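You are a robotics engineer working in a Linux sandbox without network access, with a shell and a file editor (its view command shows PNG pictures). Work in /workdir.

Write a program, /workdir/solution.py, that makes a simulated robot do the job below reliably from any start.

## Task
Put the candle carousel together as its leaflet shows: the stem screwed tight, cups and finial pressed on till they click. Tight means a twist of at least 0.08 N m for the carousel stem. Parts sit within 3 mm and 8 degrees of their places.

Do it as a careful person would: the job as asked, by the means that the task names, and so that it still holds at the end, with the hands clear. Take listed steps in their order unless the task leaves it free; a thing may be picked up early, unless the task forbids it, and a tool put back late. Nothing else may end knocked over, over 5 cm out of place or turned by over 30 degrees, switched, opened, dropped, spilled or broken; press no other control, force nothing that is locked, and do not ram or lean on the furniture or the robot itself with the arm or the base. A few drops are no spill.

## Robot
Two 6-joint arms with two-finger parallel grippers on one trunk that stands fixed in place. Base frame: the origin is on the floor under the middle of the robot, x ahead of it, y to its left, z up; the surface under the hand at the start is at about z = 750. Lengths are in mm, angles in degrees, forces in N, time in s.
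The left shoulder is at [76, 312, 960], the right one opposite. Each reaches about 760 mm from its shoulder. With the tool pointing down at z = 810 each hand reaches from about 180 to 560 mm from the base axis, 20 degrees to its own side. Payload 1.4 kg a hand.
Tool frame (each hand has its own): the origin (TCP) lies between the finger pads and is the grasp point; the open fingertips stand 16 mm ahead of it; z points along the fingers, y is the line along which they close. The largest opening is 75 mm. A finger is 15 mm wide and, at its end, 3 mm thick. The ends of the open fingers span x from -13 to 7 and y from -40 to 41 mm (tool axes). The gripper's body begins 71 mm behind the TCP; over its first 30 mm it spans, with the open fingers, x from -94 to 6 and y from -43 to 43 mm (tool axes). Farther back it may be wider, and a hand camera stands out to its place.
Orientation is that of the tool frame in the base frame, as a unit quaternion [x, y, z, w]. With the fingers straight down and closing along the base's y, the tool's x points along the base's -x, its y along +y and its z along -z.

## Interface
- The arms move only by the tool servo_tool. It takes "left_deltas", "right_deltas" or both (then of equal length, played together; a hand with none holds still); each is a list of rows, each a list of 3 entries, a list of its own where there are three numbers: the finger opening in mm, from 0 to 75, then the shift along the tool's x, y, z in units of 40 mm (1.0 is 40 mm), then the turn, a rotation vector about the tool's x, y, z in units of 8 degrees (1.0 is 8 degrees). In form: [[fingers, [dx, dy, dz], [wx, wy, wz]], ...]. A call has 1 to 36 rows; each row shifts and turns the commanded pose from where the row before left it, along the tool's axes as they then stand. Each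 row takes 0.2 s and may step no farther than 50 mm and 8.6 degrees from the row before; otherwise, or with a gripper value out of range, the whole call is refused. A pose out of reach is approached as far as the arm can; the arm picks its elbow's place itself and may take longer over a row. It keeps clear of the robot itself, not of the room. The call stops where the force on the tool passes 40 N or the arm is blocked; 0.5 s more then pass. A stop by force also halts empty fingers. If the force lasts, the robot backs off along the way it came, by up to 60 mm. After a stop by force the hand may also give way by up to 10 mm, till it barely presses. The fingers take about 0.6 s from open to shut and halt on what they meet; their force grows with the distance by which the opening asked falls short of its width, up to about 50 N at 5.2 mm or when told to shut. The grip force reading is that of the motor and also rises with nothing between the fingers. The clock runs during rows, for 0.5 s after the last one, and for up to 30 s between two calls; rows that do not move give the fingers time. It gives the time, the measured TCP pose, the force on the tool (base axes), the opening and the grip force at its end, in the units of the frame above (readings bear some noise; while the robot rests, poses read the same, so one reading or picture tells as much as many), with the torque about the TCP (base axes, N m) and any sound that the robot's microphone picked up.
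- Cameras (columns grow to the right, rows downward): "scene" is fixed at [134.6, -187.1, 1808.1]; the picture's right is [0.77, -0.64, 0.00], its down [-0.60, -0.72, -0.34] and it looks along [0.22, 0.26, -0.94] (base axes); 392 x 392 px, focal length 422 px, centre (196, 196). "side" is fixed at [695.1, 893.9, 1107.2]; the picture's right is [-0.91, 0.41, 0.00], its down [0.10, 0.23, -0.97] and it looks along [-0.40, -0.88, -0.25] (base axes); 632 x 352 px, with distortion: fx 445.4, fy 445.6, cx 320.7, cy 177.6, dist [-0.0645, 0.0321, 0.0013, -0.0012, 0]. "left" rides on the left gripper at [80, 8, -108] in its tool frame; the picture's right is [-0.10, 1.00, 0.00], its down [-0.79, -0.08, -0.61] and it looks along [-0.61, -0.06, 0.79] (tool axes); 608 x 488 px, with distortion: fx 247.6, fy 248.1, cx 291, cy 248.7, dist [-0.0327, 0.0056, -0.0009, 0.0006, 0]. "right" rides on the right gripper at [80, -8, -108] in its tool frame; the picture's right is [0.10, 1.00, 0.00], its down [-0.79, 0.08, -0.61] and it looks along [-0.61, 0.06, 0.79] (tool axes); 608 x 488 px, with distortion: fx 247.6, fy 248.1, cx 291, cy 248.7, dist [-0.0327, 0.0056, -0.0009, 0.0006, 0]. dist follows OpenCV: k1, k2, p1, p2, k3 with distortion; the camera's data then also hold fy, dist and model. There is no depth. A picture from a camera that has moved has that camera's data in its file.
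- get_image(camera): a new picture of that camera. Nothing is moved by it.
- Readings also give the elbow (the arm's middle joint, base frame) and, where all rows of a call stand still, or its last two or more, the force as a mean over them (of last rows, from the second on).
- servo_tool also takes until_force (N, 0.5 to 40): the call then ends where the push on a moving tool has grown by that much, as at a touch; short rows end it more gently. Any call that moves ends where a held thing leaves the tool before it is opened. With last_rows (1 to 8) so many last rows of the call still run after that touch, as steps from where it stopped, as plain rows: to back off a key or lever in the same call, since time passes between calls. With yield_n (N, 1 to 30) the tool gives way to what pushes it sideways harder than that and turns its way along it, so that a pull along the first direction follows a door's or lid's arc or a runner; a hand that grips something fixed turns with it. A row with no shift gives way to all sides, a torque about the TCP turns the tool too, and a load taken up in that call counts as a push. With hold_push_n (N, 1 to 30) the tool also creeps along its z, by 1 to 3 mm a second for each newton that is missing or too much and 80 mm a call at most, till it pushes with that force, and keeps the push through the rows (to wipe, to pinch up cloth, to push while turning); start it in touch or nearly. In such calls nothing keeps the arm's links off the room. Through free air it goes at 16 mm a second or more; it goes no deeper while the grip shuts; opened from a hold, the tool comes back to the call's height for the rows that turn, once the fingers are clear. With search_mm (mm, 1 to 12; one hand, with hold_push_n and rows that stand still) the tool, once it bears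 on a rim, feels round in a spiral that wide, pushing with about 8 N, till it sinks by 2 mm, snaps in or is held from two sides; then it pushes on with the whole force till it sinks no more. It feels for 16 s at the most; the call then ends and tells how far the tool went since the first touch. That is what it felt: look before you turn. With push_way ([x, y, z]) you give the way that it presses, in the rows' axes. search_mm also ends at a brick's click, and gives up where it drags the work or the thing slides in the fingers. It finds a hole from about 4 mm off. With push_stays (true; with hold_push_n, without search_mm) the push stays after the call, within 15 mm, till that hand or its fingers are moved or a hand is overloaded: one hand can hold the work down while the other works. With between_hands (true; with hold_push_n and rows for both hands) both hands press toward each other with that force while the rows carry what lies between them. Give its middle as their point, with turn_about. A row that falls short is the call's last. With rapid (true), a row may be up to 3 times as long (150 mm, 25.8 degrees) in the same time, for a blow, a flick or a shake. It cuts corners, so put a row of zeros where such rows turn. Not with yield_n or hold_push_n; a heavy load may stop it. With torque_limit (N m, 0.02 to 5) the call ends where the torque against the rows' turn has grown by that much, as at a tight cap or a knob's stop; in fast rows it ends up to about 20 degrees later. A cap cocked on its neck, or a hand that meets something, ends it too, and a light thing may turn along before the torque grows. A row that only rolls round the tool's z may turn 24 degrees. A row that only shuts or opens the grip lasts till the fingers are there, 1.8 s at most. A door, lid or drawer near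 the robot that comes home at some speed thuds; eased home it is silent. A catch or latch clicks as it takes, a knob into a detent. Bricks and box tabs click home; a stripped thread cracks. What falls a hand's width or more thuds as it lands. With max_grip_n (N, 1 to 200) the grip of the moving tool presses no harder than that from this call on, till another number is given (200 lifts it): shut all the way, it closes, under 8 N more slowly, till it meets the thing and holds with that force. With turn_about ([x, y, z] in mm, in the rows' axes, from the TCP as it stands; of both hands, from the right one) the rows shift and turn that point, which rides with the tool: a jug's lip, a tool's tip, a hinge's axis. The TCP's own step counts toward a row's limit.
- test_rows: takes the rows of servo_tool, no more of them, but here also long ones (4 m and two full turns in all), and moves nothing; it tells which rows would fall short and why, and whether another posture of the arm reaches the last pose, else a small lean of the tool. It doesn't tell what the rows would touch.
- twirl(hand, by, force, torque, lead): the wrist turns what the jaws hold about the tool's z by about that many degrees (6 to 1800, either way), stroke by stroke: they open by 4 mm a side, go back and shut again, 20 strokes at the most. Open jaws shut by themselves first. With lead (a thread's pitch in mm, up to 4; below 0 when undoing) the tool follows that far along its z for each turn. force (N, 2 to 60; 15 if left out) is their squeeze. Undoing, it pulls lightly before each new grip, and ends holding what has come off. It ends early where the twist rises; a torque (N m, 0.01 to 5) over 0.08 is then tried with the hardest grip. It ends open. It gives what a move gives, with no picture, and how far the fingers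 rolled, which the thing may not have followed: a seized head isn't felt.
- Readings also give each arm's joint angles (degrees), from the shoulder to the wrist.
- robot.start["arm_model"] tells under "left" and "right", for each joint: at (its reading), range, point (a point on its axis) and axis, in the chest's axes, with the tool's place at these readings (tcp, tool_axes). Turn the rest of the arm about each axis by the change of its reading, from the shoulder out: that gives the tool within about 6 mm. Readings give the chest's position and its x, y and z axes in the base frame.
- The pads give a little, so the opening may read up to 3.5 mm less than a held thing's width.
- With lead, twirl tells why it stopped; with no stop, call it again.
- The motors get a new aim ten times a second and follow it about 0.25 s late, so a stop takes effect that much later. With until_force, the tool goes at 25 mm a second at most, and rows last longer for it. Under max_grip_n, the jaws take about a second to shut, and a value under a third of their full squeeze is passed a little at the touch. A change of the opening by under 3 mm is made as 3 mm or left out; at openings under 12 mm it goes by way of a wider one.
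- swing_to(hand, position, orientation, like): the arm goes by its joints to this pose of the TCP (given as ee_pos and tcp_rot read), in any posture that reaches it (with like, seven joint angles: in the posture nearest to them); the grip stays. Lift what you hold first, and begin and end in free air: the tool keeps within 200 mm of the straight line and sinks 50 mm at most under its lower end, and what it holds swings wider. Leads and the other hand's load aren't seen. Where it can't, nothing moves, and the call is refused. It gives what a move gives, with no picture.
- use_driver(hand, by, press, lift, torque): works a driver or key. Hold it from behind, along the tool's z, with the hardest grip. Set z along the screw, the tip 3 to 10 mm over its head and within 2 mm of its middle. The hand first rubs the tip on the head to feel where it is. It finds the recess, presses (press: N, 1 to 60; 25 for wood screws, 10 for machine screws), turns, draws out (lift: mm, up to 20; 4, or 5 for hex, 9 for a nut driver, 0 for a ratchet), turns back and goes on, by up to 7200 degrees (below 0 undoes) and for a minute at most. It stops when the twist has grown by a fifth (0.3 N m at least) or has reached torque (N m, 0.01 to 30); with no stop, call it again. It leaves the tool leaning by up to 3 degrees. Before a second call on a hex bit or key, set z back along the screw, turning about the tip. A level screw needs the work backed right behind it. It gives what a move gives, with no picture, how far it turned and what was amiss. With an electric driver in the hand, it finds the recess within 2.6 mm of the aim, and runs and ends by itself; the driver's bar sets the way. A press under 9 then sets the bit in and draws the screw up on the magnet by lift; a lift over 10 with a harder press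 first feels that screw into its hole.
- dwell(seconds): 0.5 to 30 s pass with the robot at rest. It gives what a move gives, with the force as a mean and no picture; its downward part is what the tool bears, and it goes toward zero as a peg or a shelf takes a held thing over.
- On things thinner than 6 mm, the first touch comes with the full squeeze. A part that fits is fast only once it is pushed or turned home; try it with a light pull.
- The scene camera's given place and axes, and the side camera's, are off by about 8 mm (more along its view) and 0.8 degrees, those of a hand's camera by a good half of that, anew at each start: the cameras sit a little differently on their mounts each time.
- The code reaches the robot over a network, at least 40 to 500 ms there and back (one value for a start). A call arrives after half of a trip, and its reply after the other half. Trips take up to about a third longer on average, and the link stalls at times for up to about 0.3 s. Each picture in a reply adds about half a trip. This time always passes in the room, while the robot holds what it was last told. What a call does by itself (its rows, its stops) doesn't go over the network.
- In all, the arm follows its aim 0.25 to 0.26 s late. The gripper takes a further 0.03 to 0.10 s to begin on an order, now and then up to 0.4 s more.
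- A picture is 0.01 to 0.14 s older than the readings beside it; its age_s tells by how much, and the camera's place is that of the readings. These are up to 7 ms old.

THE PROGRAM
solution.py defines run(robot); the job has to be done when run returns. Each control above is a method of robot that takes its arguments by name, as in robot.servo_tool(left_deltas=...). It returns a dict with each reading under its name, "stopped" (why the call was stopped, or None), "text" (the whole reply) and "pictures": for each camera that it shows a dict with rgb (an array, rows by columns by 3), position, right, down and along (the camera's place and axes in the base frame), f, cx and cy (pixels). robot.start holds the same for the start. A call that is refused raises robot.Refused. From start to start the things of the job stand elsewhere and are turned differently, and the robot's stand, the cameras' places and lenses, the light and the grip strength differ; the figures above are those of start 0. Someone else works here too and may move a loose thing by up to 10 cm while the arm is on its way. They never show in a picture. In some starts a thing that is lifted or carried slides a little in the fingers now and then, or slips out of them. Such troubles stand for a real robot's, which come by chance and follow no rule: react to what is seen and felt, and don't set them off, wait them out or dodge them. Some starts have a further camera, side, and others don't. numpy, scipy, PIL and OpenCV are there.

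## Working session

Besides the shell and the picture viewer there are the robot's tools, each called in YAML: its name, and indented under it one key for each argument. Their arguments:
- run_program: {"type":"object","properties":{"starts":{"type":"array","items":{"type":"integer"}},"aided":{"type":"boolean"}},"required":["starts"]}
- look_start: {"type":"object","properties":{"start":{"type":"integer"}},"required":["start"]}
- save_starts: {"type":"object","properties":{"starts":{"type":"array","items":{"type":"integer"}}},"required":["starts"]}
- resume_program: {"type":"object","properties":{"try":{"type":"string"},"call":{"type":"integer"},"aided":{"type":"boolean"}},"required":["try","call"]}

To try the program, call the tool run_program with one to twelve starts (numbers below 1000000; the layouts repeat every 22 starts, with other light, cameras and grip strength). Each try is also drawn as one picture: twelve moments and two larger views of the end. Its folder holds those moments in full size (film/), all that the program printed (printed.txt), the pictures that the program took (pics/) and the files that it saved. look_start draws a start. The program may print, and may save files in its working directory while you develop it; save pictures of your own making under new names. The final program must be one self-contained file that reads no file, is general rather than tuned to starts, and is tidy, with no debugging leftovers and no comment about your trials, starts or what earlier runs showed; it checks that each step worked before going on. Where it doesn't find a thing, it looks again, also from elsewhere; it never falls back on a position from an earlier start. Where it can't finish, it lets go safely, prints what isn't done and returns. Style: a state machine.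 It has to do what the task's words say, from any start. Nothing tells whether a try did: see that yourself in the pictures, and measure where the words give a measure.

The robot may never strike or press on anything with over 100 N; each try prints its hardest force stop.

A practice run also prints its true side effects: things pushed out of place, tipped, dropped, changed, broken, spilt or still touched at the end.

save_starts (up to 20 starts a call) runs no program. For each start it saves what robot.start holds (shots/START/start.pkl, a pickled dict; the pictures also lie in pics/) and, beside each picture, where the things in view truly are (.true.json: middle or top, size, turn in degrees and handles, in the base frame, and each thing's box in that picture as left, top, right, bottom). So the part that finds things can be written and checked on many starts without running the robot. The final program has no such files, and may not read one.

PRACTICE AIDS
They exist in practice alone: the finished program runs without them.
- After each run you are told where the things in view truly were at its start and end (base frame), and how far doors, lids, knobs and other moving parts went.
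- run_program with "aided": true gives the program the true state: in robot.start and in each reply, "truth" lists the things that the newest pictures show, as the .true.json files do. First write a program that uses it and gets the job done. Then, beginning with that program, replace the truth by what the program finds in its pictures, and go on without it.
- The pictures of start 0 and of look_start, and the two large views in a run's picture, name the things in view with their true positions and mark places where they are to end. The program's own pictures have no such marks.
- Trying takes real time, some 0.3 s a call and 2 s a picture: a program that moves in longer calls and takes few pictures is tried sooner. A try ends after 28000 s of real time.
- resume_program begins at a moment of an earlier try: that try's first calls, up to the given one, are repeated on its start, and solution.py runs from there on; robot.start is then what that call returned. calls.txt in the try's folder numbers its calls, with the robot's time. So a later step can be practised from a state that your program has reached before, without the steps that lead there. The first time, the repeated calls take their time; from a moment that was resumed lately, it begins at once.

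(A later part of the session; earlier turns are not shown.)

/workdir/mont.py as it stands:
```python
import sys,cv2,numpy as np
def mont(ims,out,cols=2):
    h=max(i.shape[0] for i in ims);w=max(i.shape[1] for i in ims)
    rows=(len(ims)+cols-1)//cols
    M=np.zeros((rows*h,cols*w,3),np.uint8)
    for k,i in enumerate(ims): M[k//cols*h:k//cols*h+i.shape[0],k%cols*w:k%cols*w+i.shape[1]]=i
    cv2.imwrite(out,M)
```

```bash
cd /workdir; cat src/d_arm.py
```

```text
# ---------------------------------------------------------------- the arms

class Trouble(Exception):
    """A step did not go as planned."""


class Blocked(Trouble):
    """The arm has stayed far behind its command."""


class Astray(Trouble):
    """The plinth is not where it was."""


class Chain:
    """The six joints of an arm: a turret, three pitch joints, a wrist yaw and a roll."""

    def __init__(self, model, chest):
        self.real = real = [i for i, axis in enumerate(model['axis']) if length(axis) > 0.5]
        self.rest, self.range = np.array(model['at'])[real], np.array(model['range'])[real]
        self.origins, self.axes = np.array(model['point'])[real] + chest, unit(np.array(model['axis'])[real])
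        self.tool = pose(np.array(model['tcp']) + chest, turn(rotvec(np.array(model['tool_axes']).T)))
        square = self.rest + np.array([0, 0, 0, 0, 90 - self.rest[4], 0])
        self.tool, self.origins, self.axes = self.links(square)
        self.rest = square
        self.plane = np.c_[unit(np.cross(self.axes[1], Z)), Z]
        wrist = self.origins[5] + self.axes[5] * ((self.origins[4] - self.origins[5]) @ self.axes[5])
        self.wrist = apply(inverse(self.tool), wrist)
        self.wrist_axes = np.c_[self.axes[1], self.axes[4], np.cross(self.axes[1], self.axes[4])]
        self.bones = np.diff(np.vstack([self.origins[:4], wrist]), axis=0) @ self.plane @ [1, 1j]

    def links(self, joints):
        """The tool's pose, and a point and the direction of each joint's axis."""
        moved, origins, axes = np.eye(4), [], []
        for origin, axis, angle in zip(self.origins, self.axes, joints - self.rest):
            origins.append(apply(moved, origin))
            axes.append(moved[:3, :3] @ axis)
            about = turn(axis * angle)
            moved = moved @ pose(origin - about @ origin, about)
        return moved @ self.tool, np.array(origins), np.array(axes)

    def forward(self, joints):
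        return self.links(joints)[0]

    def refine(self, joints, tool):
        """The joint angles that agree best with rounded readings of both the joints and the tool."""
        at, origins, axes = self.links(joints)
        rates = np.c_[np.radians(np.cross(axes, at[:3, 3] - origins)), axes]
        return joints + np.linalg.solve(rates @ rates.T + np.eye(6), rates @ twist_between(at, tool))

    def load(self, joints):
        """The lever of the hand's weight about each joint, in units of 100 mm."""
        tool, origins, axes = self.links(joints)
        return (np.cross(apply(tool, [-40, 0, -120]) - origins, -Z) * axes).sum(axis=1) / 100

    def solve(self, goals):
        """The joint angles for poses of the tool, elbow up; nan where one is too far."""
        axes = goals[..., :3, :3]
        wrist = axes @ self.wrist + goals[..., :3, 3] - self.origins[0]
        turret = np.arctan2(wrist[..., 1], wrist[..., 0]) - np.radians(bearing(self.plane[:, 0]))
        back = Rotation.from_rotvec(-turret[..., None] * Z).as_matrix()
        m = self.wrist_axes.T @ back @ axes @ self.tool[:3, :3].T @ self.wrist_axes
        pitch, yaw = np.arctan2(-m[..., 1, 2], m[..., 2, 2]), np.arcsin(np.clip(m[..., 0, 2], -1, 1))
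        roll = np.arctan2(-m[..., 0, 1], m[..., 0, 0]) * np.sign(self.wrist_axes[:, 2] @ self.axes[5])
        shoulder, upper, fore, cuff = self.bones
        span = (back @ wrist[..., None])[..., 0] @ self.plane @ [1, 1j] - shoulder - cuff * np.exp(-1j * pitch)
        cosine = (abs(span) ** 2 + abs(upper) ** 2 - abs(fore) ** 2) / (2 * abs(span) * abs(upper))
        raised = span / abs(span) * abs(upper) * np.exp(1j * np.arccos(np.clip(cosine, -1, 1)))
        lift, bend = np.angle(upper / raised), np.angle(fore / (span - raised))
        turns = np.stack([turret * self.axes[0, 2], lift, bend - lift, pitch - bend, yaw, roll], axis=-1)
        middle = self.range.mean(axis=1)
        joints = (self.rest + np.degrees(turns) - middle + 180) % 360 - 180 + middle
        return np.where(np.abs(cosine)[..., None] < 1, joints, np.nan)

    def margin(self, joints):
        """Degrees left before the nearest joint limit or the stretched elbow."""
        elbow = joints[..., 2] - self.rest[2] + np.degrees(np.angle(self.bones[1] / self.bones[2]))
        limits = np.minimum(joints - self.range[:, 0], self.range[:, 1] - joints).min(axis=-1)
        return np.nan_to_num(np.minimum(limits, (elbow - 14) / 2), nan=-99)

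    def limb(self, joints):
        """Points along the middle of the arm, from the wrist to the shoulder."""
        origins = self.links(joints)[1]
        return np.vstack([np.linspace(origins[4], origins[3], 3), np.linspace(origins[3], origins[2], 8)[1:],
                          np.linspace(origins[2], origins[1], 6)[1:-1]])


class Errors:
    """How an arm's readings differ from the truth: joint offsets, sag and the camera's mount."""

    MEAN = np.r_[np.zeros(6), 0, 0.12, 0, 0.3, 0.1, 0, np.zeros(6)]
    SPREAD = np.r_[1.0, 1.2, 1.2, 1.6, 1.6, 1.6, 0.01, 0.12, 0.15, 0.3, 0.2, 0.01, 4, 3, 4, 0.35, 0.35, 0.35]
    PLAY = np.array([0.19, 0, 0, 0, 0.09, 0.09])

    def __init__(self, chain, mount):
        self.chain, self.mount, self.values = chain, mount, self.MEAN.copy()

    def bend(self, joints, values):
        return values[:6] + values[6:12] * self.chain.load(joints)

    def tool(self, joints, values=None):
        return self.chain.forward(joints + self.bend(joints, self.values if values is None else values))

    def camera(self, joints, values=None):
        return self.tool(joints, values) @ nudged(self.mount, (self.values if values is None else values)[12:])

    def joints(self, tool):
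        """The joint readings at which the tool truly has this pose."""
        true = self.chain.solve(tool)
        return true if np.isnan(true).any() else true - self.bend(true - self.values[:6], self.values)


class Drag:
    """Learns how far each joint's command has to lead it, against friction and against weight."""

    MEAN = np.array([[0.4, 0, 0], [1.2, 0, -0.05], [1.1, 0, -0.1], [0.95, 0, -1.2], [0.75, 0, -0.8], [0.75, 0, 0]])
    SPREAD = np.array([[0.1, 0.05, 0], [0.3, 0.3, 0.1], [0.3, 0.3, 0.1],
                       [0.25, 0.2, 0.6], [0.2, 0.1, 0.6], [0.2, 0.1, 0]])

    def __init__(self, chain):
        self.chain, self.values = chain, self.MEAN.copy()
        self.covers = [np.diag(spread ** 2) for spread in self.SPREAD]

    def terms(self, joints, way):
        return np.c_[way * np.ones(6), np.ones(6), self.chain.load(joints)]

    def lead(self, joints, way):
        return (self.terms(joints, way) * self.values).sum(axis=1)

    def learn(self, joints, way, misses):
        misses, terms = np.clip(misses, -0.6, 0.6), self.terms(joints, way)
        for j in np.flatnonzero(np.abs(way) > 0.99):
            cover = self.covers[j] + np.diag((self.MEAN[j, 0] * np.array([0.04, 0.06, 0])) ** 2)
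            gain = cover @ terms[j] / (terms[j] @ cover @ terms[j] + (0.2 * self.MEAN[j, 0]) ** 2)
            self.values[j] += gain * misses[j]
            self.covers[j] = cover - np.outer(gain, terms[j] @ cover)


def pose_of_camera(picture):
    axes = np.array([picture['right'], picture['down'], picture['along']]).T
    return pose(picture['position'], turn(rotvec(axes)))


class Arm:
    """Moves one hand in true coordinates, and makes up for the friction and give of its joints."""

    STIFFNESS = np.array([1.4, 1.4, 1.4, 0.175, 0.175, 0.175])

    def __init__(self, robot, side):
        self.robot, self.side, self.partner = robot, side, None
        self.opening, self.weight, self.moves, self.clicked = 75.0, 0.0, 0, False
        self.chain = Chain(robot.start['arm_model'][side], np.array(robot.start['chest position']))
        self.sign = np.sign(self.chain.origins[0, 1])
        self.links = np.array(robot.start[side + '_joint angles'])[self.chain.real]
        self.read(robot.start)
        self.command, self.aimed, self.drag = self.measured, self.joints, Drag(self.chain)
        self.kick, self.lens, self.laden = np.full((6, 2), 1.5), robot.start['pictures'][side], None
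        self.errors = Errors(self.chain, inverse(self.measured) @ pose_of_camera(robot.start['pictures'][side]))

    def read(self, reply, own=True):
        """Takes in the readings of a reply; own tells whether the call was this arm's."""
        self.reply, self.width = reply, reply[self.side + '_width']
        measured = pose(reply[self.side + '_ee_pos'], Rotation.from_quat(reply[self.side + '_tcp_rot']).as_matrix())
        self.joints = self.chain.refine(np.array(reply[self.side + '_joint angles'])[self.chain.real], measured)
        self.measured = self.chain.forward(self.joints)
        self.links = np.clip(self.links, self.joints - Errors.PLAY, self.joints + Errors.PLAY)
        self.clicked |= own and any(sound in str(reply.get('heard')) for sound in ('snap', 'click'))
        if own and 'commanded pose is now the measured' in reply['text']:
            self.command, self.aimed = self.measured, self.joints
        return reply

    @property
    def tool(self):
        return self.errors.tool(self.links)

    @property
    def camera(self):
        return self.errors.camera(self.links)

    @property
    def hand(self):
        return hand_at(self.side, round(self.width))

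    @property
    def body(self):
        """The hand, with the part that it carries."""
        return self.laden or self.hand

    def load(self, held, kind):
        """Counts a part, at its pose in the tool frame, as part of the hand."""
        self.laden = Hand(self.side, self.width, apply(held, kind.points))

    def raised(self, joints, height, folded=0):
        """The posture drawn in toward the shoulder by a share, then lifted by it to a height."""
        joints = joints + folded * np.r_[0, np.array([0, 100, 50]) - joints[1:4], 0, 0]
        while self.chain.forward(joints)[2, 3] < height and joints[1] > -60:
            joints = joints - np.eye(6)[1]
        return joints

    def over(self, tool, height):
        """The pose from which the shoulder alone lowers the tool by a height to the given one."""
        joints = self.errors.joints(tool)
        return self.errors.tool(joints + np.eye(6)[1] * height / self.rates(ORIGIN, joints)[1, 2])

    def look(self):
        """A new view of the hand's camera."""
        picture = self.robot.get_image(camera=self.side)['pictures'][self.side]
        view = View(picture, self.camera, [(arm.hand, arm.tool) for arm in (self, self.partner)])
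        view.arm, view.links = self, self.links
        return view

    def regain(self):
        """Makes the present pose the commanded one: rows are relative, and their small errors add up."""
        here, joints, self.moves = self.measured, self.joints, 0
        try:
            self.read(self.robot.swing_to(hand=self.side, position=list(here[:3, 3]),
                                          orientation=list(Rotation.from_matrix(here[:3, :3]).as_quat())))
        except self.robot.Refused:
            return
        self.command, self.aimed = here, joints

    def aim(self, aims, pause=1, **options):
        """Leads the command through these joint angles, in rows that are short enough."""
        path = [self.aimed]
        for goal in np.clip(aims, self.chain.range[:, 0] + 0.7, self.chain.range[:, 1] - 0.7):
            start = path[-1]
            change = twist_between(self.chain.forward(start), self.chain.forward(goal))
            count = int(max(length(change[:3]) / 44, length(change[3:]) / 7.8) + 1)
            path += [start + (goal - start) * (i + 1) / count for i in range(count)]
        path = path[1:] + path[-1:] * pause
        for first in range(0, len(path), 36):
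            rows = []
            for joints in path[first:first + 36]:
                goal = self.chain.forward(joints)
                step = inverse(self.command) @ goal
                rows.append([self.opening, list(step[:3, 3] / 40), list(rotvec(step[:3, :3]) / 8)])
                self.command, self.aimed = goal, joints
            reply = self.read(self.robot.servo_tool(**{self.side + '_deltas': rows}, **options))
            self.partner.read(reply, own=False)
            self.moves += 1
            if 'out of reach' in reply['text']:
                self.regain()
                raise Trouble('the ' + self.side + ' arm fell short')
            if reply['stopped']:
                raise (Blocked if 'blocked' in reply['stopped'] else Trouble)(reply['stopped'])
        return self.reply

    def steer(self, waypoints, stride=30, free=True, **options):
        """Leads the joints through waypoints against their friction, and lets them rest at the end."""
        if np.isnan(waypoints).any():
            raise Trouble('out of reach')
        if free and self.moves > 20 and np.abs(waypoints[-1] - self.links).max() > 10:
            self.regain()
        path, last = [], self.links
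        for joints in waypoints:
            shift = length(self.chain.forward(joints)[:3, 3] - self.chain.forward(last)[:3, 3])
            count = int(max(shift / stride, np.abs(joints - last).max() / 5) + 1)
            path += [last + (joints - last) * (i + 1) / count for i in range(count)]
            last = joints
        aims, last, slack, way = [], self.links, self.joints - self.links, np.zeros(6)
        for joints in path:
            share = np.clip((joints - last) / 0.03, -1, 1)
            way, slack = way * (1 - np.abs(share)) + share, slack * (1 - np.abs(share)) + share * Errors.PLAY
            aims.append(joints + slack + self.lead(joints, way))
            last = joints
        reply = self.aim(aims + aims[-1:] * 3 + [last + slack + self.lead(last, 0)], **options)
        if free:
            self.drag.learn(self.joints, way, aims[-1] - self.joints - self.lead(self.joints, way))
        return reply

    def line(self, start, goal, step=20):
        """Joint angles along the straight way between two true poses."""
        change = twist_between(start, goal)
        count = int(max(length(change[:3]) / step, length(change[3:]) / 5) + 1)
        return [self.errors.joints(nudged(start, change * (i + 1) / count)) for i in range(count)]

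    def slide(self, goal, step=20, **options):
        """Moves the tool straight to a pose."""
        return self.steer(self.line(self.tool, goal, step), **options)

    def rates(self, point, joints=None):
        """How far a point of the tool frame moves for one degree of each joint."""
        tool, origins, axes = self.chain.links(self.links if joints is None else joints)
        return np.radians(np.cross(axes, apply(tool, point) - origins))

    def strain(self, point, force, joints=None):
        """How far each joint's command has to lead for a point of the tool frame to exert force."""
        return np.degrees(self.rates(point, joints)) @ force / 1000 / self.STIFFNESS

    def lead(self, joints, way):
        return self.drag.lead(joints, way) + self.strain(np.zeros(3), Z * self.weight, joints)

    def relax(self, pause=2, **options):
        """Lets each joint's command rest where the joint stands."""
        return self.aim([self.joints + self.lead(self.joints, 0)], pause, **options)

    def step(self, changes, **options):
        """Turns some joints by small angles, {joint: degrees}, and leaves the others as they are."""
        return self.steer([self.links + [changes.get(j, 0) for j in range(6)]], stride=4, **options)

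    def tap(self, changes):
        """Like step, but by a short pulse, which moves a sticking joint in finer steps."""
        before, rest = self.links, self.joints + self.lead(self.joints, 0)
        angles = np.array([changes.get(j, 0) for j in range(6)])
        way, sides = np.sign(angles), (np.arange(6), (angles > 0).astype(int))
        slack = np.abs(self.links + way * Errors.PLAY - self.joints)
        pulse = self.drag.values[:, 0] * self.kick[sides] + 2.5 * (np.abs(angles) + slack)
        most = 38 / np.maximum(np.linalg.norm(self.rates(ORIGIN), axis=1), 1)
        pulses = [pulse] if (np.abs(way) * pulse < most).all() else [np.minimum(0.7 * pulse, most)] * 2
        self.aim([rest + way * each for each in pulses] + [rest], pause=0)
        gain = np.abs(way) * np.clip(1.5 * way * (angles - self.links + before), -0.4, 0.25)
        self.kick[sides] = np.clip(self.kick[sides] + gain, 0.8, [2.4, 2.4, 2.4, 3.5, 3.5, 3.5])

    def trim(self, point, goal, tolerance=0.5, tries=14):
        """Turns the wrist till the shoulder alone would lower a point of the tool frame onto goal."""
        errors = []
        while True:
            rates, miss = self.rates(point), goal - apply(self.tool, point)
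            level = lambda v: (v - rates[1] * v[2] / rates[1, 2])[:2]
            wrist = np.array([level(rates[3]), level(rates[4])])
            errors.append(length(level(miss)))
            barred = len(errors) > 4 and errors[-1] > max(errors[-5] - 0.3, 2)
            if errors[-1] < tolerance or len(errors) > tries or barred:
                return errors[-1]
            need = np.linalg.solve(wrist @ wrist.T + 0.1 * np.eye(2), wrist @ level(miss))
            changes = {joint: angle for joint, angle, rate in zip((3, 4), need, wrist)
                       if abs(angle) * length(rate) > 0.6 * tolerance}
            (self.step if np.abs(need).max() > 0.7 else self.tap)(changes)

    def lower(self, point, by, **options):
        """Lowers a point of the tool frame by the shoulder alone."""
        return self.step({1: -by / self.rates(point)[1, 2]}, **options)

    def settle(self, point, goal, tolerance=1.0):
        """Brings a point of the tool frame down onto goal from a little above it."""
        self.trim(point, goal, tolerance)
        for _ in range(8):
            above = apply(self.tool, point)[2] - goal[2]
            if above > 9:
                self.lower(point, above - 4)
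            elif abs(above) > tolerance:
                self.tap({1: -np.clip(above, -3, 3) / self.rates(point)[1, 2]})
            elif self.trim(point, goal, tolerance, 0) > tolerance:
                self.trim(point, goal, tolerance, 4)
            else:
                break
        return length(apply(self.tool, point) - goal)

    def pressing(self, point, force):
        """The command under which a point of the tool frame exerts a force."""
        lead = self.strain(point, force)
        return lead + self.joints + self.lead(self.joints, np.clip(lead / self.drag.values[:, 0], -1, 1) * np.eye(6)[1])

    def push(self, point, down, rub=0.0, aside=ORIGIN, then=None):
        """Presses down while a sideways force of `rub` circles twice; the force is eased to `then` at the end."""
        full = self.pressing(point, aside - down * Z)
        circles = [full + self.strain(point, rub * min(angle / 480, 1) * heading(angle))
                   for angle in range(120, 840, 60) if rub]
        easing = [] if then is None else [full, *np.linspace(full, self.pressing(point, -then * Z), 5)]
        with contextlib.suppress(Blocked):
            self.aim([*np.linspace(self.aimed, full, 3)[1:], *circles, full, *easing], pause=2)

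    def grip(self, opening, **options):
        self.opening = float(opening)
        return self.relax(**options)
```

```bash
cd /workdir; cat src/g_plan.py; cat src/f_scene.py
```

```text
# ---------------------------------------------------------------- planning

Move = collections.namedtuple('Move', 'cost arm hold pick place')


class Site:
    """A pose at which a part is taken up or put down.

    The hand comes from `rise` over it and turns through `sweep` there; `press` weighs a tilted push.
    """

    def __init__(self, at, rise=38, sweep=0, press=0, aimed=False):
        self.pose, self.rise, self.sweep, self.press, self.aimed = at, rise, sweep, press, aimed


def spun(at, centre, angle, rise=0):
    """Poses turned about the upright through centre, and raised."""
    about = turn(Z * angle)
    return pose(centre - about @ centre + Z * rise, about) @ at


def effort(arm, tools):
    """The cost of each pose of the tool for the joints; inf if it is out of reach."""
    joints = arm.chain.solve(tools) - arm.errors.values[:6]
    margin = arm.chain.margin(joints)
    cost = 12 * np.exp(-np.maximum(margin - 3, 0) / 4) + 3 * np.nan_to_num((joints[..., 4] - 90) / 55) ** 4
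    return np.where((margin > 3) & (tools[..., 2, 2] < -0.3), cost, np.inf)


class Router:
    """Finds the arm, the hold and the postures that bring one part to its seat, in several moves if need be."""

    RELAY = 18

    def __init__(self, scene, arms, thing):
        self.scene, self.arms, self.thing, self.obstacles = scene, arms, thing, scene.obstacles(without=thing)
        self.stances, self.stance, self.stages, self.onward = map(
            functools.cache, (self.stances, self.stance, self.stages, self.onward))

    def stances(self, arm, hold, site):
        """The tool's poses for this hold at a site, with their cost for the joints, cheapest first."""
        tools, centre = hold.tools(site.pose), site.pose[:3, 3]
        lowest = tools[:, 2, :3] @ hand_at(arm.side, hold.opening).points[::4].T + tools[:, 2, 3:]
        tools = tools[lowest.min(axis=1) > TABLE_Z - Scene.GRAZE - self.scene.slack]
        if not len(tools):
            return []
        cost = np.max([effort(arm, spun(tools, centre, -angle, rise))
                       for angle, rise in {(0, 0), (0, site.rise), (site.sweep / 2, 0), (site.sweep, 0)}], axis=0)
        cost += (tools[:, 2, 1] / 0.2) ** 2 + site.press * (1 - tools[:, 2, 2] ** 2)
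        if site.aimed:
            eye = apply(inverse(hold.held), arm.errors.mount[:3, 3])
            cost += 5 * ramp(angle_between(eye, Z), 35, 15)
        return [(cost[i], tools[i]) for i in np.argsort(cost) if np.isfinite(cost[i])]

    def risk(self, arm, hand, tool, site):
        """The cost of the hand's nearness to things while it comes to a site and works there."""
        gap, stops = np.inf, {(0, 0), (0, site.rise / 2), (0, site.rise + 15), (site.sweep / 2, 0), (site.sweep, 0)}
        for angle, rise in sorted(stops):
            gap = min(gap, self.scene.clearance(hand, spun(tool, site.pose[:3, 3], -angle, rise), self.obstacles))
            if gap < 0.5:
                return np.inf
        gap = min(gap, self.scene.clearance(hand, tool, self.obstacles, arm.chain.limb(arm.chain.solve(tool))))
        sight = np.linspace(apply(tool, arm.errors.mount[:3, 3]), site.pose[:3, 3] + site.rise / 2 * Z, 12)[:-3]
        blind, points = cdist(sight, self.obstacles[:, :3]).min() < 10, apply(tool, hand.points)
        edgy = (self.scene.ground(points, 2.5) - points[:, 2]).max() > Scene.GRAZE + self.scene.slack
        return 25 * np.exp(-gap / 3) + 3 * np.exp(-gap / 10) + 6 * blind + 50 * edgy if gap >= 0.5 else np.inf

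    def stance(self, arm, hold, site):
        """The cheapest stance, all told, as (cost, tool)."""
        hand, best = hand_at(arm.side, hold.opening), (np.inf, None)
        for cost, tool in self.stances(arm, hold, site):
            if cost >= best[0]:
                break
            cost += self.risk(arm, hand, tool, site)
            if cost < best[0]:
                best = cost, tool
        return best

    def move(self, source, goal, holds, bound=90):
        """The cheapest way for one hand to take the part at one site and put it down at another, or None."""
        options, best = [], None
        for arm, hold in itertools.product(self.arms, holds):
            picks = self.stances(arm, hold, source)
            places = picks and self.stances(arm, hold, goal)
            if places:
                options.append((hold.cost + picks[0][0] + places[0][0], places[0][0], arm, hold))
        for least, placing, arm, hold in sorted(options, key=lambda option: option[0]):
            if least >= bound:
                break
            taking, pick = self.stance(arm, hold, source)
            if hold.cost + taking + placing < bound:
                placing, place = self.stance(arm, hold, goal)
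                if hold.cost + taking + placing < bound:
                    bound = hold.cost + taking + placing
                    best = Move(bound, arm, hold, pick, place)
        return best

    def stages(self, tilt, rise=0):
        """Free places on the table, between the arms, where the part can be put down at one of its rests."""
        spots = [spot for spot in box((320, 290, 350), (60, -60, 150, -150), [TABLE_Z])
                 if self.scene.above_ground(ring(spot, 45, [1])).min() > 0.9
                 and cdist([spot[:2]], self.obstacles[:, :2]).min() > 60]
        poses = [self.thing.kind.resting(spot, TABLE_Z + rise, tilt, direction)
                 for spot in spots[:2 if tilt else 4] for direction in (range(0, 360, 45) if tilt else [0])]
        return [Site(at, 20) for at in poses if self.scene.ground(at[:3, 3], 20) == TABLE_Z]

    def onward(self, stage, goal):
        """The cost of going on from a place on the table, by way of standing upright if that is better."""
        holds = self.thing.kind.holds
        direct = self.move(stage, goal, holds)
        cost = direct.cost if direct else np.inf
        for upright in self.stages(0)[:2] * int(stage.pose[2, 2] < 0.99):
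            rest = self.RELAY + self.onward(upright, goal)
            move = cost - rest > 8 and self.move(stage, upright, holds, min(cost - rest, 90))
            cost = move.cost + rest if move else cost
        return cost

    def route(self, goal, bound):
        """The first move toward the goal, where it ends, and the cost of all; None if there is no way."""
        kind, source, best = self.thing.kind, Site(self.thing.pose), None
        move = self.move(source, goal, kind.holds, min(bound, 90))
        if move:
            best, bound = (move, goal, move.cost), move.cost
        ways = [(kind.holds, tilt, self.RELAY * (1.5 if tilt else 1)) for tilt in kind.rests]
        ways += [(self.thing.pinches, tilt, self.RELAY * 2) for tilt in kind.rests[1:]]
        for holds, tilt, toll in ways:
            for stage in self.stages(tilt):
                first = bound - toll > 20 and self.move(source, stage, holds, min(bound - toll - 10, 90))
                cost = toll + first.cost + min(self.onward(stage, goal), 120) if first else np.inf
                if cost < bound:
                    best, bound = (first, stage, cost), cost
        return best


class Planner:
    """Finds places to look from, and ways for the arms that touch nothing."""

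    def __init__(self, scene):
        self.scene = scene

    def vantage(self, arm, points, taste, partner_postures=(), without=None):
        """The way to a pose from which the arm's camera sees the points; taste rates lines of sight."""
        target, mount = points.mean(axis=0), arm.errors.mount
        yaws = bearing(target - arm.chain.origins[0]) + np.arange(-90, 91, 15)
        axes = np.array([tool_axes(yaw, tilt) for yaw in yaws for tilt in range(-20, 71, 10)])
        spots = box((0, 35, 70), (-110, -55, 0, 55, 110), range(60, 261, 40))
        tools = np.tile(np.eye(4), (len(axes), len(spots), 1, 1))
        tools[..., :3, :3], tools[..., :3, 3] = axes[:, None], target - np.einsum('aij,sj->asi', axes, spots)
        tools = tools.reshape(-1, 4, 4)
        cameras = tools @ mount
        sights = target - cameras[:, :3, 3]
        aside = 1 - (unit(sights) * cameras[:, :3, 2]).sum(axis=1)
        cost = effort(arm, tools) / 3 + np.linalg.norm(sights, axis=1) / 40 + 6 * aside + taste(unit(sights))
        cost[self.scene.above_ground(tools[:, :3, 3]) < 50] = np.inf
        partner, hand = arm.partner, hand_at(arm.side, 75)
        obstacles = self.scene.obstacles(arms=[(partner, joints) for joints in partner_postures or [partner.links]])
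        screens = [(partner.body, partner.errors.tool(joints)) for joints in partner_postures[:1] or [partner.links]]
        shapes, queue, tried = self.scene.shapes(without), [(cost[i], False, i) for i in np.argsort(cost)[:3000]], []
        while queue and np.isfinite(queue[0][0]) and len(tried) < 8:
            total, rated, i = heapq.heappop(queue)
            if not rated:
                if self.scene.clearance(hand, tools[i], obstacles, arm.chain.limb(arm.chain.solve(tools[i]))) > 18:
                    view = Sight(arm.lens, cameras[i], [(hand, tools[i])] + screens)
                    hidden = 1 - (view.shows(points, 6) & view.reaches(points, shapes)).mean()
                    heapq.heappush(queue, (total + 12 * hidden, True, i))
            elif all(length(tools[i, :3, 3] - place) > 50 for place in tried):
                way = self.way(arm, tools[i], -4)
                if way is not None:
                    return way
                tried.append(tools[i, :3, 3])
        return None

    def way(self, arm, goal, least=-12):
        """Joint waypoints to a pose of the tool, over everything that stands between; None if there is none."""
        start, end = arm.links, arm.errors.joints(goal)
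        if arm.chain.margin(end) < 1:
            return None
        obstacles = self.scene.obstacles(arms=[(arm.partner, arm.partner.links)])
        ways = [[end]]
        for folded, height in itertools.product((0, 0.5, 1), range(830, 1080, 35)):
            ways.append([arm.raised(start, height), arm.raised(start, height, folded),
                         arm.raised(end, height, folded), arm.raised(end, height), end])
        best = least, None
        for waypoints in ways:
            spare = self.spare(arm, [start] + waypoints, obstacles, best[0])
            if spare >= 0:
                return waypoints
            if spare > best[0]:
                best = spare, waypoints
        return best[1]

    def spare(self, arm, waypoints, obstacles, bound):
        """By how much a way keeps more than the wanted distances, which are least near its ends."""
        path = np.vstack([np.linspace(p, q, int(np.abs(q - p).max() / 2.5) + 2)[1:]
                          for p, q in zip(waypoints[:-1], waypoints[1:])])
        gaps = lambda joints, tool: self.scene.gaps(arm.body, tool, obstacles, arm.chain.limb(joints))
        ends = [(tool[:3, 3], gaps(joints, tool)) for joints in (waypoints[0], waypoints[-1])
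                for tool in [arm.errors.tool(joints)]]
        spare = np.inf
        for joints in path[np.argsort(np.arange(len(path)) % 4, kind='stable')]:
            tool = arm.errors.tool(joints)
            wanted = np.minimum(*(own - 2 + 0.1 * length(tool[:3, 3] - place) for place, own in ends)).clip(max=22)
            spare = min(spare, *(gaps(joints, tool) - wanted))
            if spare <= bound:
                break
        return spare


# ---------------------------------------------------------------- the scene

class Hold:
    """One way to have a part between the fingers: its pose `held` in the tool frame, gripped at `point`.

    A crude hold only serves to bring the part to a free place on the table.
    """

    def __init__(self, held, point, opening, cost=0.0, crude=False):
        self.held, self.point, self.opening, self.cost, self.crude = held, point, opening, cost, crude

    def tools(self, at, spins=np.arange(0, 360, 10)):
        """The poses of the tool, all round the part's axis, that have this hold on it."""
        about = np.tile(np.eye(4), (len(spins), 1, 1))
        about[:, :3, :3] = Rotation.from_rotvec(np.outer(spins, Z), degrees=True).as_matrix()
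        return at @ about @ inverse(self.held)


class Kind:
    """A kind of loose part. It is gripped on `band`, a span of heights, and can lie at the tilts `rests`.

    Its `middle` is the point of its axis that stands out most in a picture.
    """

    def __init__(self, shapes, middle, band, weight, squeeze, rests):
        self.shape, self.band, self.weight, self.squeeze, self.rests = shapes[0], band, weight, squeeze, rests
        self.name, self.members = self.shape.name, [(shape, pose()) for shape in shapes]
        self.points = np.vstack([shape.points for shape in shapes])
        self.width = 2 * float(np.interp(np.mean(band), self.shape.profile[1:-1, 1], self.shape.profile[1:-1, 0]))
        self.reach = max(shape.radius for shape in shapes)
        self.girth = 0.65 * self.reach
        self.middle, self.opening = Z * middle, round(self.width) + 12

    def holds(self):
        """The holds that give the pads enough of the band and keep the fingers off the rest."""
        closed, holds = Hand('left', self.width), []
        wider = self.points[np.linalg.norm(self.points[:, :2], axis=1) > self.width / 2 + 1]
        line = np.outer(np.linspace(*self.band, 30), Z)
        heights = np.mean(self.band) + np.array([0, 0.25]) * min(np.ptp(self.band), 16)
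        for lean, height, ahead in itertools.product(range(-150, 151, 10), heights, (2, 7, 10, 13)):
            axes, point = tool_axes(0, lean).T, np.array([-1.0, 0, ahead])
            hold = Hold(pose(point - axes[:, 2] * height, axes), point, self.opening)
            pad = apply(hold.held, line) + Y * (self.width / 2 + 1.2)
            touch = np.ptp(self.band) * np.mean([closed.distance(pad + short * Z) < 0 for short in (0, 2, 4)])
            spare = closed.distance(apply(hold.held, wider)).min() if len(wider) else 9
            if touch > 4 and spare > 0.8 and apply(hold.held, self.points)[:, 2].min() > -48:
                hold.cost = 60 / touch + 12 * np.exp(-spare / 1.5) + 0.15 * ahead
                holds.append(hold)
        return holds

    @functools.cache
    def pinches(self, tipped):
        """The crude holds, from any side, on a part that is tipped by so many degrees."""
        pinches = []
        points = ((0, 0, 10), (0, 0, 13), (-3, 0, 10), (3, 0, 10))
        for skew, tilt, point in itertools.product(range(0, 360, 15), range(-20, 51, 10), np.array(points, float)):
            axes = tool_axes(skew, tilt).T @ turn(Y * tipped)
            held = pose(point - axes @ self.points.mean(axis=0), axes)
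            x, y, _ = apply(held, self.points).T
            between = y[(x > -16) & (x < 8)]
            if np.ptp(between) < 66:
                held = shifted(held, -Y * (between.min() + between.max()) / 2)
                cost = 2.5 * (point[2] - 9) + abs(point[0]) + 6 * np.sin(np.radians(2 * skew)) ** 2
                pinches.append(Hold(held, point, min(round(np.ptp(between)) + 12, 75), cost, True))
        return pinches

    def rest(self, tilt):
        """The nearest tilt at which the part can lie."""
        return min(self.rests, key=lambda rest: abs(rest - tilt))

    def resting(self, middle, ground, tilt, direction):
        """Its pose with its middle over a point, tipped by tilt toward a bearing, on the ground."""
        axes = turn(Z * direction) @ turn(Y * tilt)
        foot = np.asarray(middle, float)[:2] - (axes @ self.middle)[:2]
        lowest = (self.shape.profile @ [-np.sin(np.radians(tilt)), np.cos(np.radians(tilt))]).min()
        return pose(np.r_[foot, ground - lowest], axes)

    def fit(self, views, at, others, shift=4.0, search=False):
        """Fits a part that rests near a pose; a candle may lean in its rack."""
        lying, axes = at[2, 2] < 0.9, turn(Z * bearing(at[:3, 2]))
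        if lying:
            turns = [0.01, 6 if self is CUPS else 2, 12]
        else:
            turns = [2, 2, 8] if self is WHEELS else [0.3, 0.3, 0.01]
        fit = Fit(views, self.members, at, [shift, shift, 2, *turns], axes, others, search=search)
        if self is CANDLES and not lying and fit.merit < 0.55:
            leaning = Fit(views, self.members, at, [shift, shift, 2, 6, 6, 0.01], axes, others, search=search)
            return leaning if leaning.merit > fit.merit + 0.1 else fit
        return fit

    def clarity(self, views, at, others):
        """How clearly the views show a part at a pose, if each of them may be a little off."""
        spread = [1, 1, 1, 0.3, 0.3, 0.01]
        fits = [Fit([view], self.members, at, spread, others=others, reaches=(3, 1.5)) for view in views]
        return np.average([fit.merit for fit in fits], weights=[1 - 10 / (len(fit.hits) + 10.1) for fit in fits])


STEMS = Kind([STEM, NEEDLE], 103, (96, 111), 1.3, 200, (0, 90))
CUPS = Kind([CUP, SOCKET], 14, (12.5, 28), 0.5, 200, (0, 59, 111))
TREES = Kind([TREE], 26, (2, 24), 0.1, 30, (0, 90))
CANDLES = Kind([CANDLE], 32, (32, 54), 0.1, 20, (0, 90))
WHEELS = Kind([WHEEL, BLADES], 10, (8.5, 20), 0.4, 30, (0,))
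FINIALS = Kind([FINIAL], 13, (1, 15.3), 0.1, 200, (0, 90))


class Thing:
    """One part; the pose of a fitted part is relative to the plinth."""

    def __init__(self, kind, at, step=None):
        self.kind, self.pose, self.step, self.merit = kind, at, step, 0.0

    @property
    def middle(self):
        return apply(self.pose, self.kind.middle)

    @property
    def axis(self):
        return apply(self.pose, np.outer(np.linspace(0.3, 0.7, 5), self.kind.shape.height * Z))

    @property
    def tilt(self):
        return angle_between(self.pose[:3, 2], Z)

    @property
    def shapes(self):
        return [(shape, self.pose) for shape, _ in self.kind.members]

    @property
    def pinches(self):
        return self.kind.pinches(round(self.tilt, -1)) if self.tilt > 30 else []


class Scene:
    """What stands on the table: fixtures, loose parts, and the plinth with the parts fitted to it."""

    LIMB, ARM_GAP, LIMB_GAP, GRAZE = 42, 22, 38, 1.5
    TRUNK = [(Block((140, 450), 200), pose([45, 0, 880])), (Block((70, 70), 1200), pose([-50, 0, 2000])),
             (Block((60, 60), 200), pose([60, 300, 1010])), (Block((60, 60), 200), pose([60, -300, 1010]))]

    def __init__(self, calibration):
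        self.calibration, self.loose, self.fitted, self.sheet = calibration, [], [], None
        self.floor, self.slack = TABLE_Z, 0.0

    @property
    def plinth(self):
        return self.calibration.marks.get('plinth')

    @property
    def fixtures(self):
        """The boards, the rack of the candles and the leaflet, each with its pose."""
        if self.sheet is None:
            return []
        candles, trimmings = (self.calibration.marks[mark] for mark in BOARDS)
        return [(BOARD, candles), (BOARD, trimmings), (RACK, candles @ RACK_PLACE), (SHEET, self.sheet)]

    @property
    def assembly(self):
        """The shapes on the plinth, each with its pose on it."""
        taken = [thing.pose[:2, 3] for thing in self.fitted]
        bare = [(pin, at) for pin, at in BARE_PLINTH if all(length(at[:2, 3] - place) > 9 for place in taken)]
        return bare + [placed for thing in self.fitted for placed in thing.shapes]

    @property
    def features(self):
        """The shapes on the plinth that tell its pose; the wheel's blades turn freely."""
        return [(shape, at) for shape, at in self.assembly if shape is not BLADES]

    def shapes(self, without=None):
        """All shapes with their poses in the base frame."""
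        return ([(shape, self.plinth @ at) for shape, at in self.assembly if self.plinth is not None]
                + [placed for thing in self.loose if thing is not without for placed in thing.shapes])

    def screens(self, without=None):
        """All that may hide something."""
        return self.shapes(without) + self.fixtures + [(PLINTH, shifted(self.plinth, -Z))]

    def beside_plinth(self, points):
        return np.linalg.norm(points[..., :2] - self.plinth[:2, 3], axis=-1) - PLINTH.radius - 2

    def above_ground(self, points):
        """How far each point is from the table, the fixtures, the plinth and the robot's trunk."""
        gaps = [block.distance(apply(inverse(at), points)) for block, at in self.fixtures + self.TRUNK]
        if self.plinth is not None:
            gaps.append(np.maximum(self.beside_plinth(points), points[:, 2] - PLINTH_Z))
        return np.min(gaps + [points[:, 2] - self.floor], axis=0)

    def ground(self, places, margin=0):
        """The height of the table, or of what lies on it within a margin, at each place."""
        heights = np.where(self.beside_plinth(places) < margin, PLINTH_Z, TABLE_Z)
        for block, at in self.fixtures[:3]:
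            aside = (np.abs(apply(inverse(at), places)) - block.high)[..., :2].max(axis=-1)
            heights = np.maximum(heights, at[2, 3] * (aside < margin))
        return heights

    def propped(self, kind, place, tilt, direction):
        """The pose in which a lying part comes to rest on the edges under it, from a tilt on."""
        def laid(angle):
            at = kind.resting(place, 0, angle, direction)
            points = apply(at, kind.points)
            at = shifted(at, (self.ground(points) - points[:, 2]).max() * Z)
            return apply(at, kind.points).mean(axis=0)[2], angle, at

        best = laid(tilt)
        for way in (3, -3):
            while abs(best[1] - tilt) < 30 and laid(best[1] + way)[0] < best[0]:
                best = laid(best[1] + way)
        return best[2]

    def grounded(self, kind, at):
        """The pose, raised if the part is a little sunk into the ground, lowered if it lies on nothing."""
        points = apply(at, kind.points)
        sunk = self.ground(apply(at, kind.middle)) - points[:, 2].min()
        afloat = max((points[:, 2] - self.ground(points)).min() - 2, 0) * (at[2, 2] < 0.9)
        return shifted(at, (sunk if 0 < sunk < 7 else -afloat) * Z)

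    def has_room(self, thing):
        """Whether the thing keeps out of the other parts, and well away from those of its own colour."""
        others = self.loose + [Thing(other.kind, self.plinth @ other.pose) for other in self.fitted]
        room = lambda a, b: a.girth + b.girth if a.shape.colour == b.shape.colour else (a.width + b.width) / 4
        return all(cdist(thing.axis, other.axis).min() > room(thing.kind, other.kind) for other in others)

    def obstacles(self, without=None, arms=()):
        """Points to keep away from, each with a radius; arms are (arm, joints) pairs."""
        balls = [np.c_[apply(at, shape.points), np.full(len(shape.points), 0.5)] for shape, at in self.shapes(without)]
        for arm, joints in arms:
            hand, limb = apply(arm.errors.tool(joints), arm.body.points[::2]), arm.chain.limb(joints)
            balls += [np.c_[hand, np.full(len(hand), self.ARM_GAP)],
                      np.c_[limb, np.full(len(limb), self.LIMB + self.LIMB_GAP)]]
        return np.vstack(balls + [np.zeros((1, 4))])

    def gaps(self, hand, tool, obstacles, limb=None):
        """How far the hand is from the ground, and how far it and the limb behind it are from the obstacles."""
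        local, gap = apply(inverse(tool), obstacles[:, :3]), 40
        near = (np.abs(local - [10, 0, -50]) < [150, 110, 190] + obstacles[:, 3:]).all(axis=1)
        if near.any():
            gap = min(gap, (hand.distance(local[near]) - obstacles[near, 3]).min())
        high = obstacles[obstacles[:, 2] > 850]
        if limb is not None and len(high):
            gap = min(gap, (cdist(limb, high[:, :3]) - high[:, 3]).min() - self.LIMB)
        return np.array([self.above_ground(apply(tool, hand.points) + self.GRAZE * Z).min(), gap]) + self.slack

    def clearance(self, hand, tool, obstacles, limb=None):
        return self.gaps(hand, tool, obstacles, limb).min()
```

```bash
cd /workdir; ls runs/050_start134/pics | sed -n 1,400p | tr '\n' ' ' | cut -c1-3000; echo; cat pm.py; cat harness.py | head -80
```

```text
000_left.json 000_left.png 000_right.json 000_right.png 000_scene.json 000_scene.png 000_side.json 000_side.png 005_left.json 005_left.png 008_left.json 008_left.png 011_left.json 011_left.png 014_left.json 014_left.png 016_left.json 016_left.png 019_left.json 019_left.png 021_left.json 021_left.png 026_right.json 026_right.png 029_right.json 029_right.png 032_right.json 032_right.png 035_right.json 035_right.png 037_right.json 037_right.png 040_right.json 040_right.png 042_right.json 042_right.png 047_right.json 047_right.png 051_right.json 051_right.png 063_left.json 063_left.png 064_right.json 064_right.png 072_left.json 072_left.png 073_right.json 073_right.png 075_left.json 075_left.png 076_right.json 076_right.png 079_left.json 079_left.png 084_right.json 084_right.png 095_left.json 095_left.png 099_right.json 099_right.png 105_left.json 105_left.png 110_right.json 110_right.png 120_left.json 120_left.png 125_right.json 125_right.png 130_left.json 130_left.png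 134_right.json 134_right.png 144_left.json 144_left.png 149_right.json 149_right.png 155_left.json 155_left.png 161_right.json 161_right.png 165_left.json 165_left.png 170_right.json 170_right.png 174_left.json 174_left.png 178_right.json 178_right.png 183_left.json 183_left.png 187_right.json 187_right.png 192_left.json 192_left.png 197_right.json 197_right.png 207_left.json 207_left.png 211_right.json 211_right.png 215_left.json 215_left.png 219_right.json 219_right.png 223_left.json 223_left.png 229_right.json 229_right.png 232_left.json 232_left.png 236_right.json 236_right.png 241_left.json 241_left.png 245_right.json 245_right.png 249_left.json 249_left.png 254_right.json 254_right.png 257_left.json 257_left.png 262_right.json 262_right.png 265_left.json 265_left.png 270_right.json 270_right.png 273_left.json 273_left.png 277_right.json 277_right.png 281_left.json 281_left.png 285_right.json 285_right.png 294_left.json 294_left.png 300_right.json 300_right.png 304_left.json 304_left.png 306_left.json 306_left.png 308_left.json 308_left.png 310_left.json 310_left.png 312_left.json 312_left.png 316_right.json 316_right.png 325_left.json 325_left.png 327_left.json 327_left.png 329_left.json 329_left.png 331_left.json 331_left.png 333_left.json 333_left.png 338_right.json 338_right.png 341_left.json 341_left.png 343_left.json 343_left.png 345_left.json 345_left.png 348_left.json 348_left.png 349_left.json 349_left.png 350_right.json 350_right.png 356_left.json 356_left.png 358_left.json 358_left.png 367_right.json 367_right.png 368_left.json 368_left.png 375_right.json 375_right.png 376_left.json 376_left.png 386_left.json 386_left.png 388_left.json 388_left.png 400_right.json 400_right.png 401_left.json 401_left.png 412_right.json 412_right.png 413_left.json 413_left.png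 423_left.json 423_left.png 427_left.json 427_left.png 438_right.json 438_right.png 439_left.json 439_left.png 446_right.json 446_right.png 447_left.json 447_left.png 456_right.json 456_right.png 458_right.json 458_

import sys,glob,cv2,os,numpy as np
from mont import mont
d='runs/'+sys.argv[1]
calls=[l.split() for l in open(d+'/calls.txt')]
gets=[(int(c[0]),c[1]) for c in calls if c[3]=='get_image']
pics=sorted((p for p in glob.glob(d+'/pics/*.png') if not os.path.basename(p).startswith('000_')),key=lambda p:int(os.path.basename(p).split('_')[0]))
assert len(pics)==len(gets),(len(pics),len(gets))
m={g[0]:(p,g[1]) for g,p in zip(gets,pics)}
ims=[]
for a in sys.argv[2:]:
    p,t=m[int(a)]; im=cv2.imread(p); cv2.putText(im,'%s %ss %s'%(a,t,os.path.basename(p)),(5,18),0,0.6,(0,255,255),2); ims.append(im)
mont(ims,'v1.png',3 if len(ims)>4 else 2)
import pickle,traceback,sys,time
np.set_printoptions(precision=2,suppress=True,linewidth=220)
LOG=[]
class Spy:
    def __init__(s,robot): s.r=robot; s.start=robot.start; s.Refused=robot.Refused; s.n=0; s.k=0; s.truth=robot.start.get('truth')
    def __getattr__(s,name):
        f=getattr(s.r,name)
        def call(**kw):
            r=f(**kw); s.n+=1
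            if r.get('truth'): s.truth=r['truth']
            CALLS.append((s.n,name,kw,{k:v for k,v in r.items() if k!='pictures'}))
            if name=='get_image': r['pictures'][kw['camera']]['k']=s.k; s.k+=1
            return r
        return call
CALLS=[]
def head(r): return ' | '.join(l for l in r['text'].split('\n') if not l.startswith(('left joints','right joints','left_','right_','chest','t:')))
def run(robot):
    out=sys.stdout; sys.stdout=open('out.txt','w',buffering=1)
    try: experiment(Spy(robot))
    except Exception: traceback.print_exc(file=sys.stdout); print('CRASH',file=out)
    finally:
        pickle.dump(LOG,open('log.pkl','wb')); pickle.dump((None,CALLS),open('calls.pkl','wb')); sys.stdout=out
```

```bash
cd /workdir; sed -n 555,600p runs/050_start134/calls.txt | tr '\n' ';'; python pm.py 050_start134 574 575 579 581
```

```text
555 1239.9 s get_image;556 1242.3 s servo_tool;557 1243.2 s servo_tool;558 1244.2 s servo_tool;559 1245.2 s servo_tool;560 1246.1 s servo_tool;561 1247.1 s servo_tool;562 1249.1 s servo_tool;563 1251.5 s servo_tool;564 1255.5 s servo_tool;565 1255.5 s get_image;566 1255.8 s get_image;567 1258.6 s servo_tool;568 1260.2 s servo_tool;569 1260.2 s get_image;570 1260.5 s get_image;571 1262.2 s servo_tool;572 1263.3 s servo_tool;573 1265.9 s servo_tool;574 1265.9 s get_image;575 1266.3 s get_image;576 1280.3 s servo_tool;577 1281.2 s swing_to;578 1286.8 s servo_tool;579 1286.9 s get_image;580 1295.5 s servo_tool;581 1295.5 s get_image;582 1298.1 s servo_tool;583 1299.0 s servo_tool;584 1301.2 s servo_tool;585 1302.2 s servo_tool;586 1303.2 s servo_tool;587 1304.1 s servo_tool;588 1306.3 s servo_tool;589 1308.9 s servo_tool;590 1312.9 s servo_tool;591 1322.0 s servo_tool;592 1322.1 s get_image;593 1322.4 s get_image;594 1325.4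 s servo_tool;595 1329.9 s servo_tool;596 1334.7 s servo_tool;597 1334.7 s get_image;598 1345.5 s servo_tool;599 1346.7 s servo_tool;600 1347.9 s servo_tool;
```

View /workdir/v1.png

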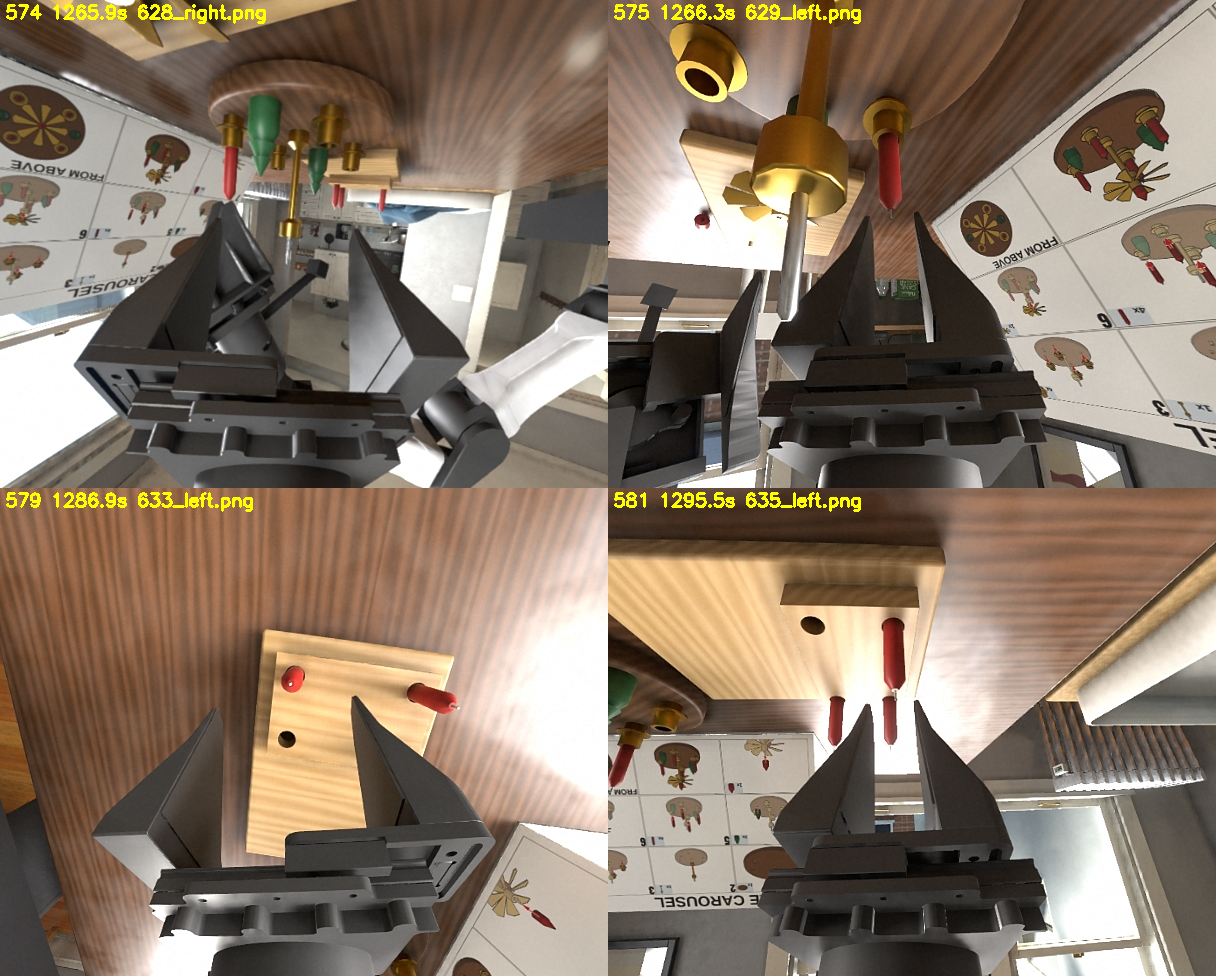

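```bash
cd /workdir; cat runs/051_start134/solution.py | tail -20; cat runs/051_start134/printed.txt | cut -c1-600; cp runs/051_start134/solution.py probe.py
```

```text
def run(robot):
    print({k: v for k, v in robot.start.items() if k.endswith(('ee_pos', 'wrist_force'))})
{'left_ee_pos': [528.2, -5.9, 872.9], 'left_wrist_force': [3.3, -1.4, 0.2], 'right_ee_pos': [290.9, -406.4, 989.6], 'right_wrist_force': [-0.3, 0.5, 0.7]}
```

```bash
cd /workdir; cat > solution.py <<'E'
def run(robot):
    print({k: v for k, v in robot.start.items() if k.endswith(('ee_pos', 'wrist_force', 'tcp_rot', 'joint angles'))})
    print(robot.start['text'][:600])
    r = robot.get_image(camera='scene')
    for t in r.get('truth', []):
        print(t)
E
```

```text
(no output)
```

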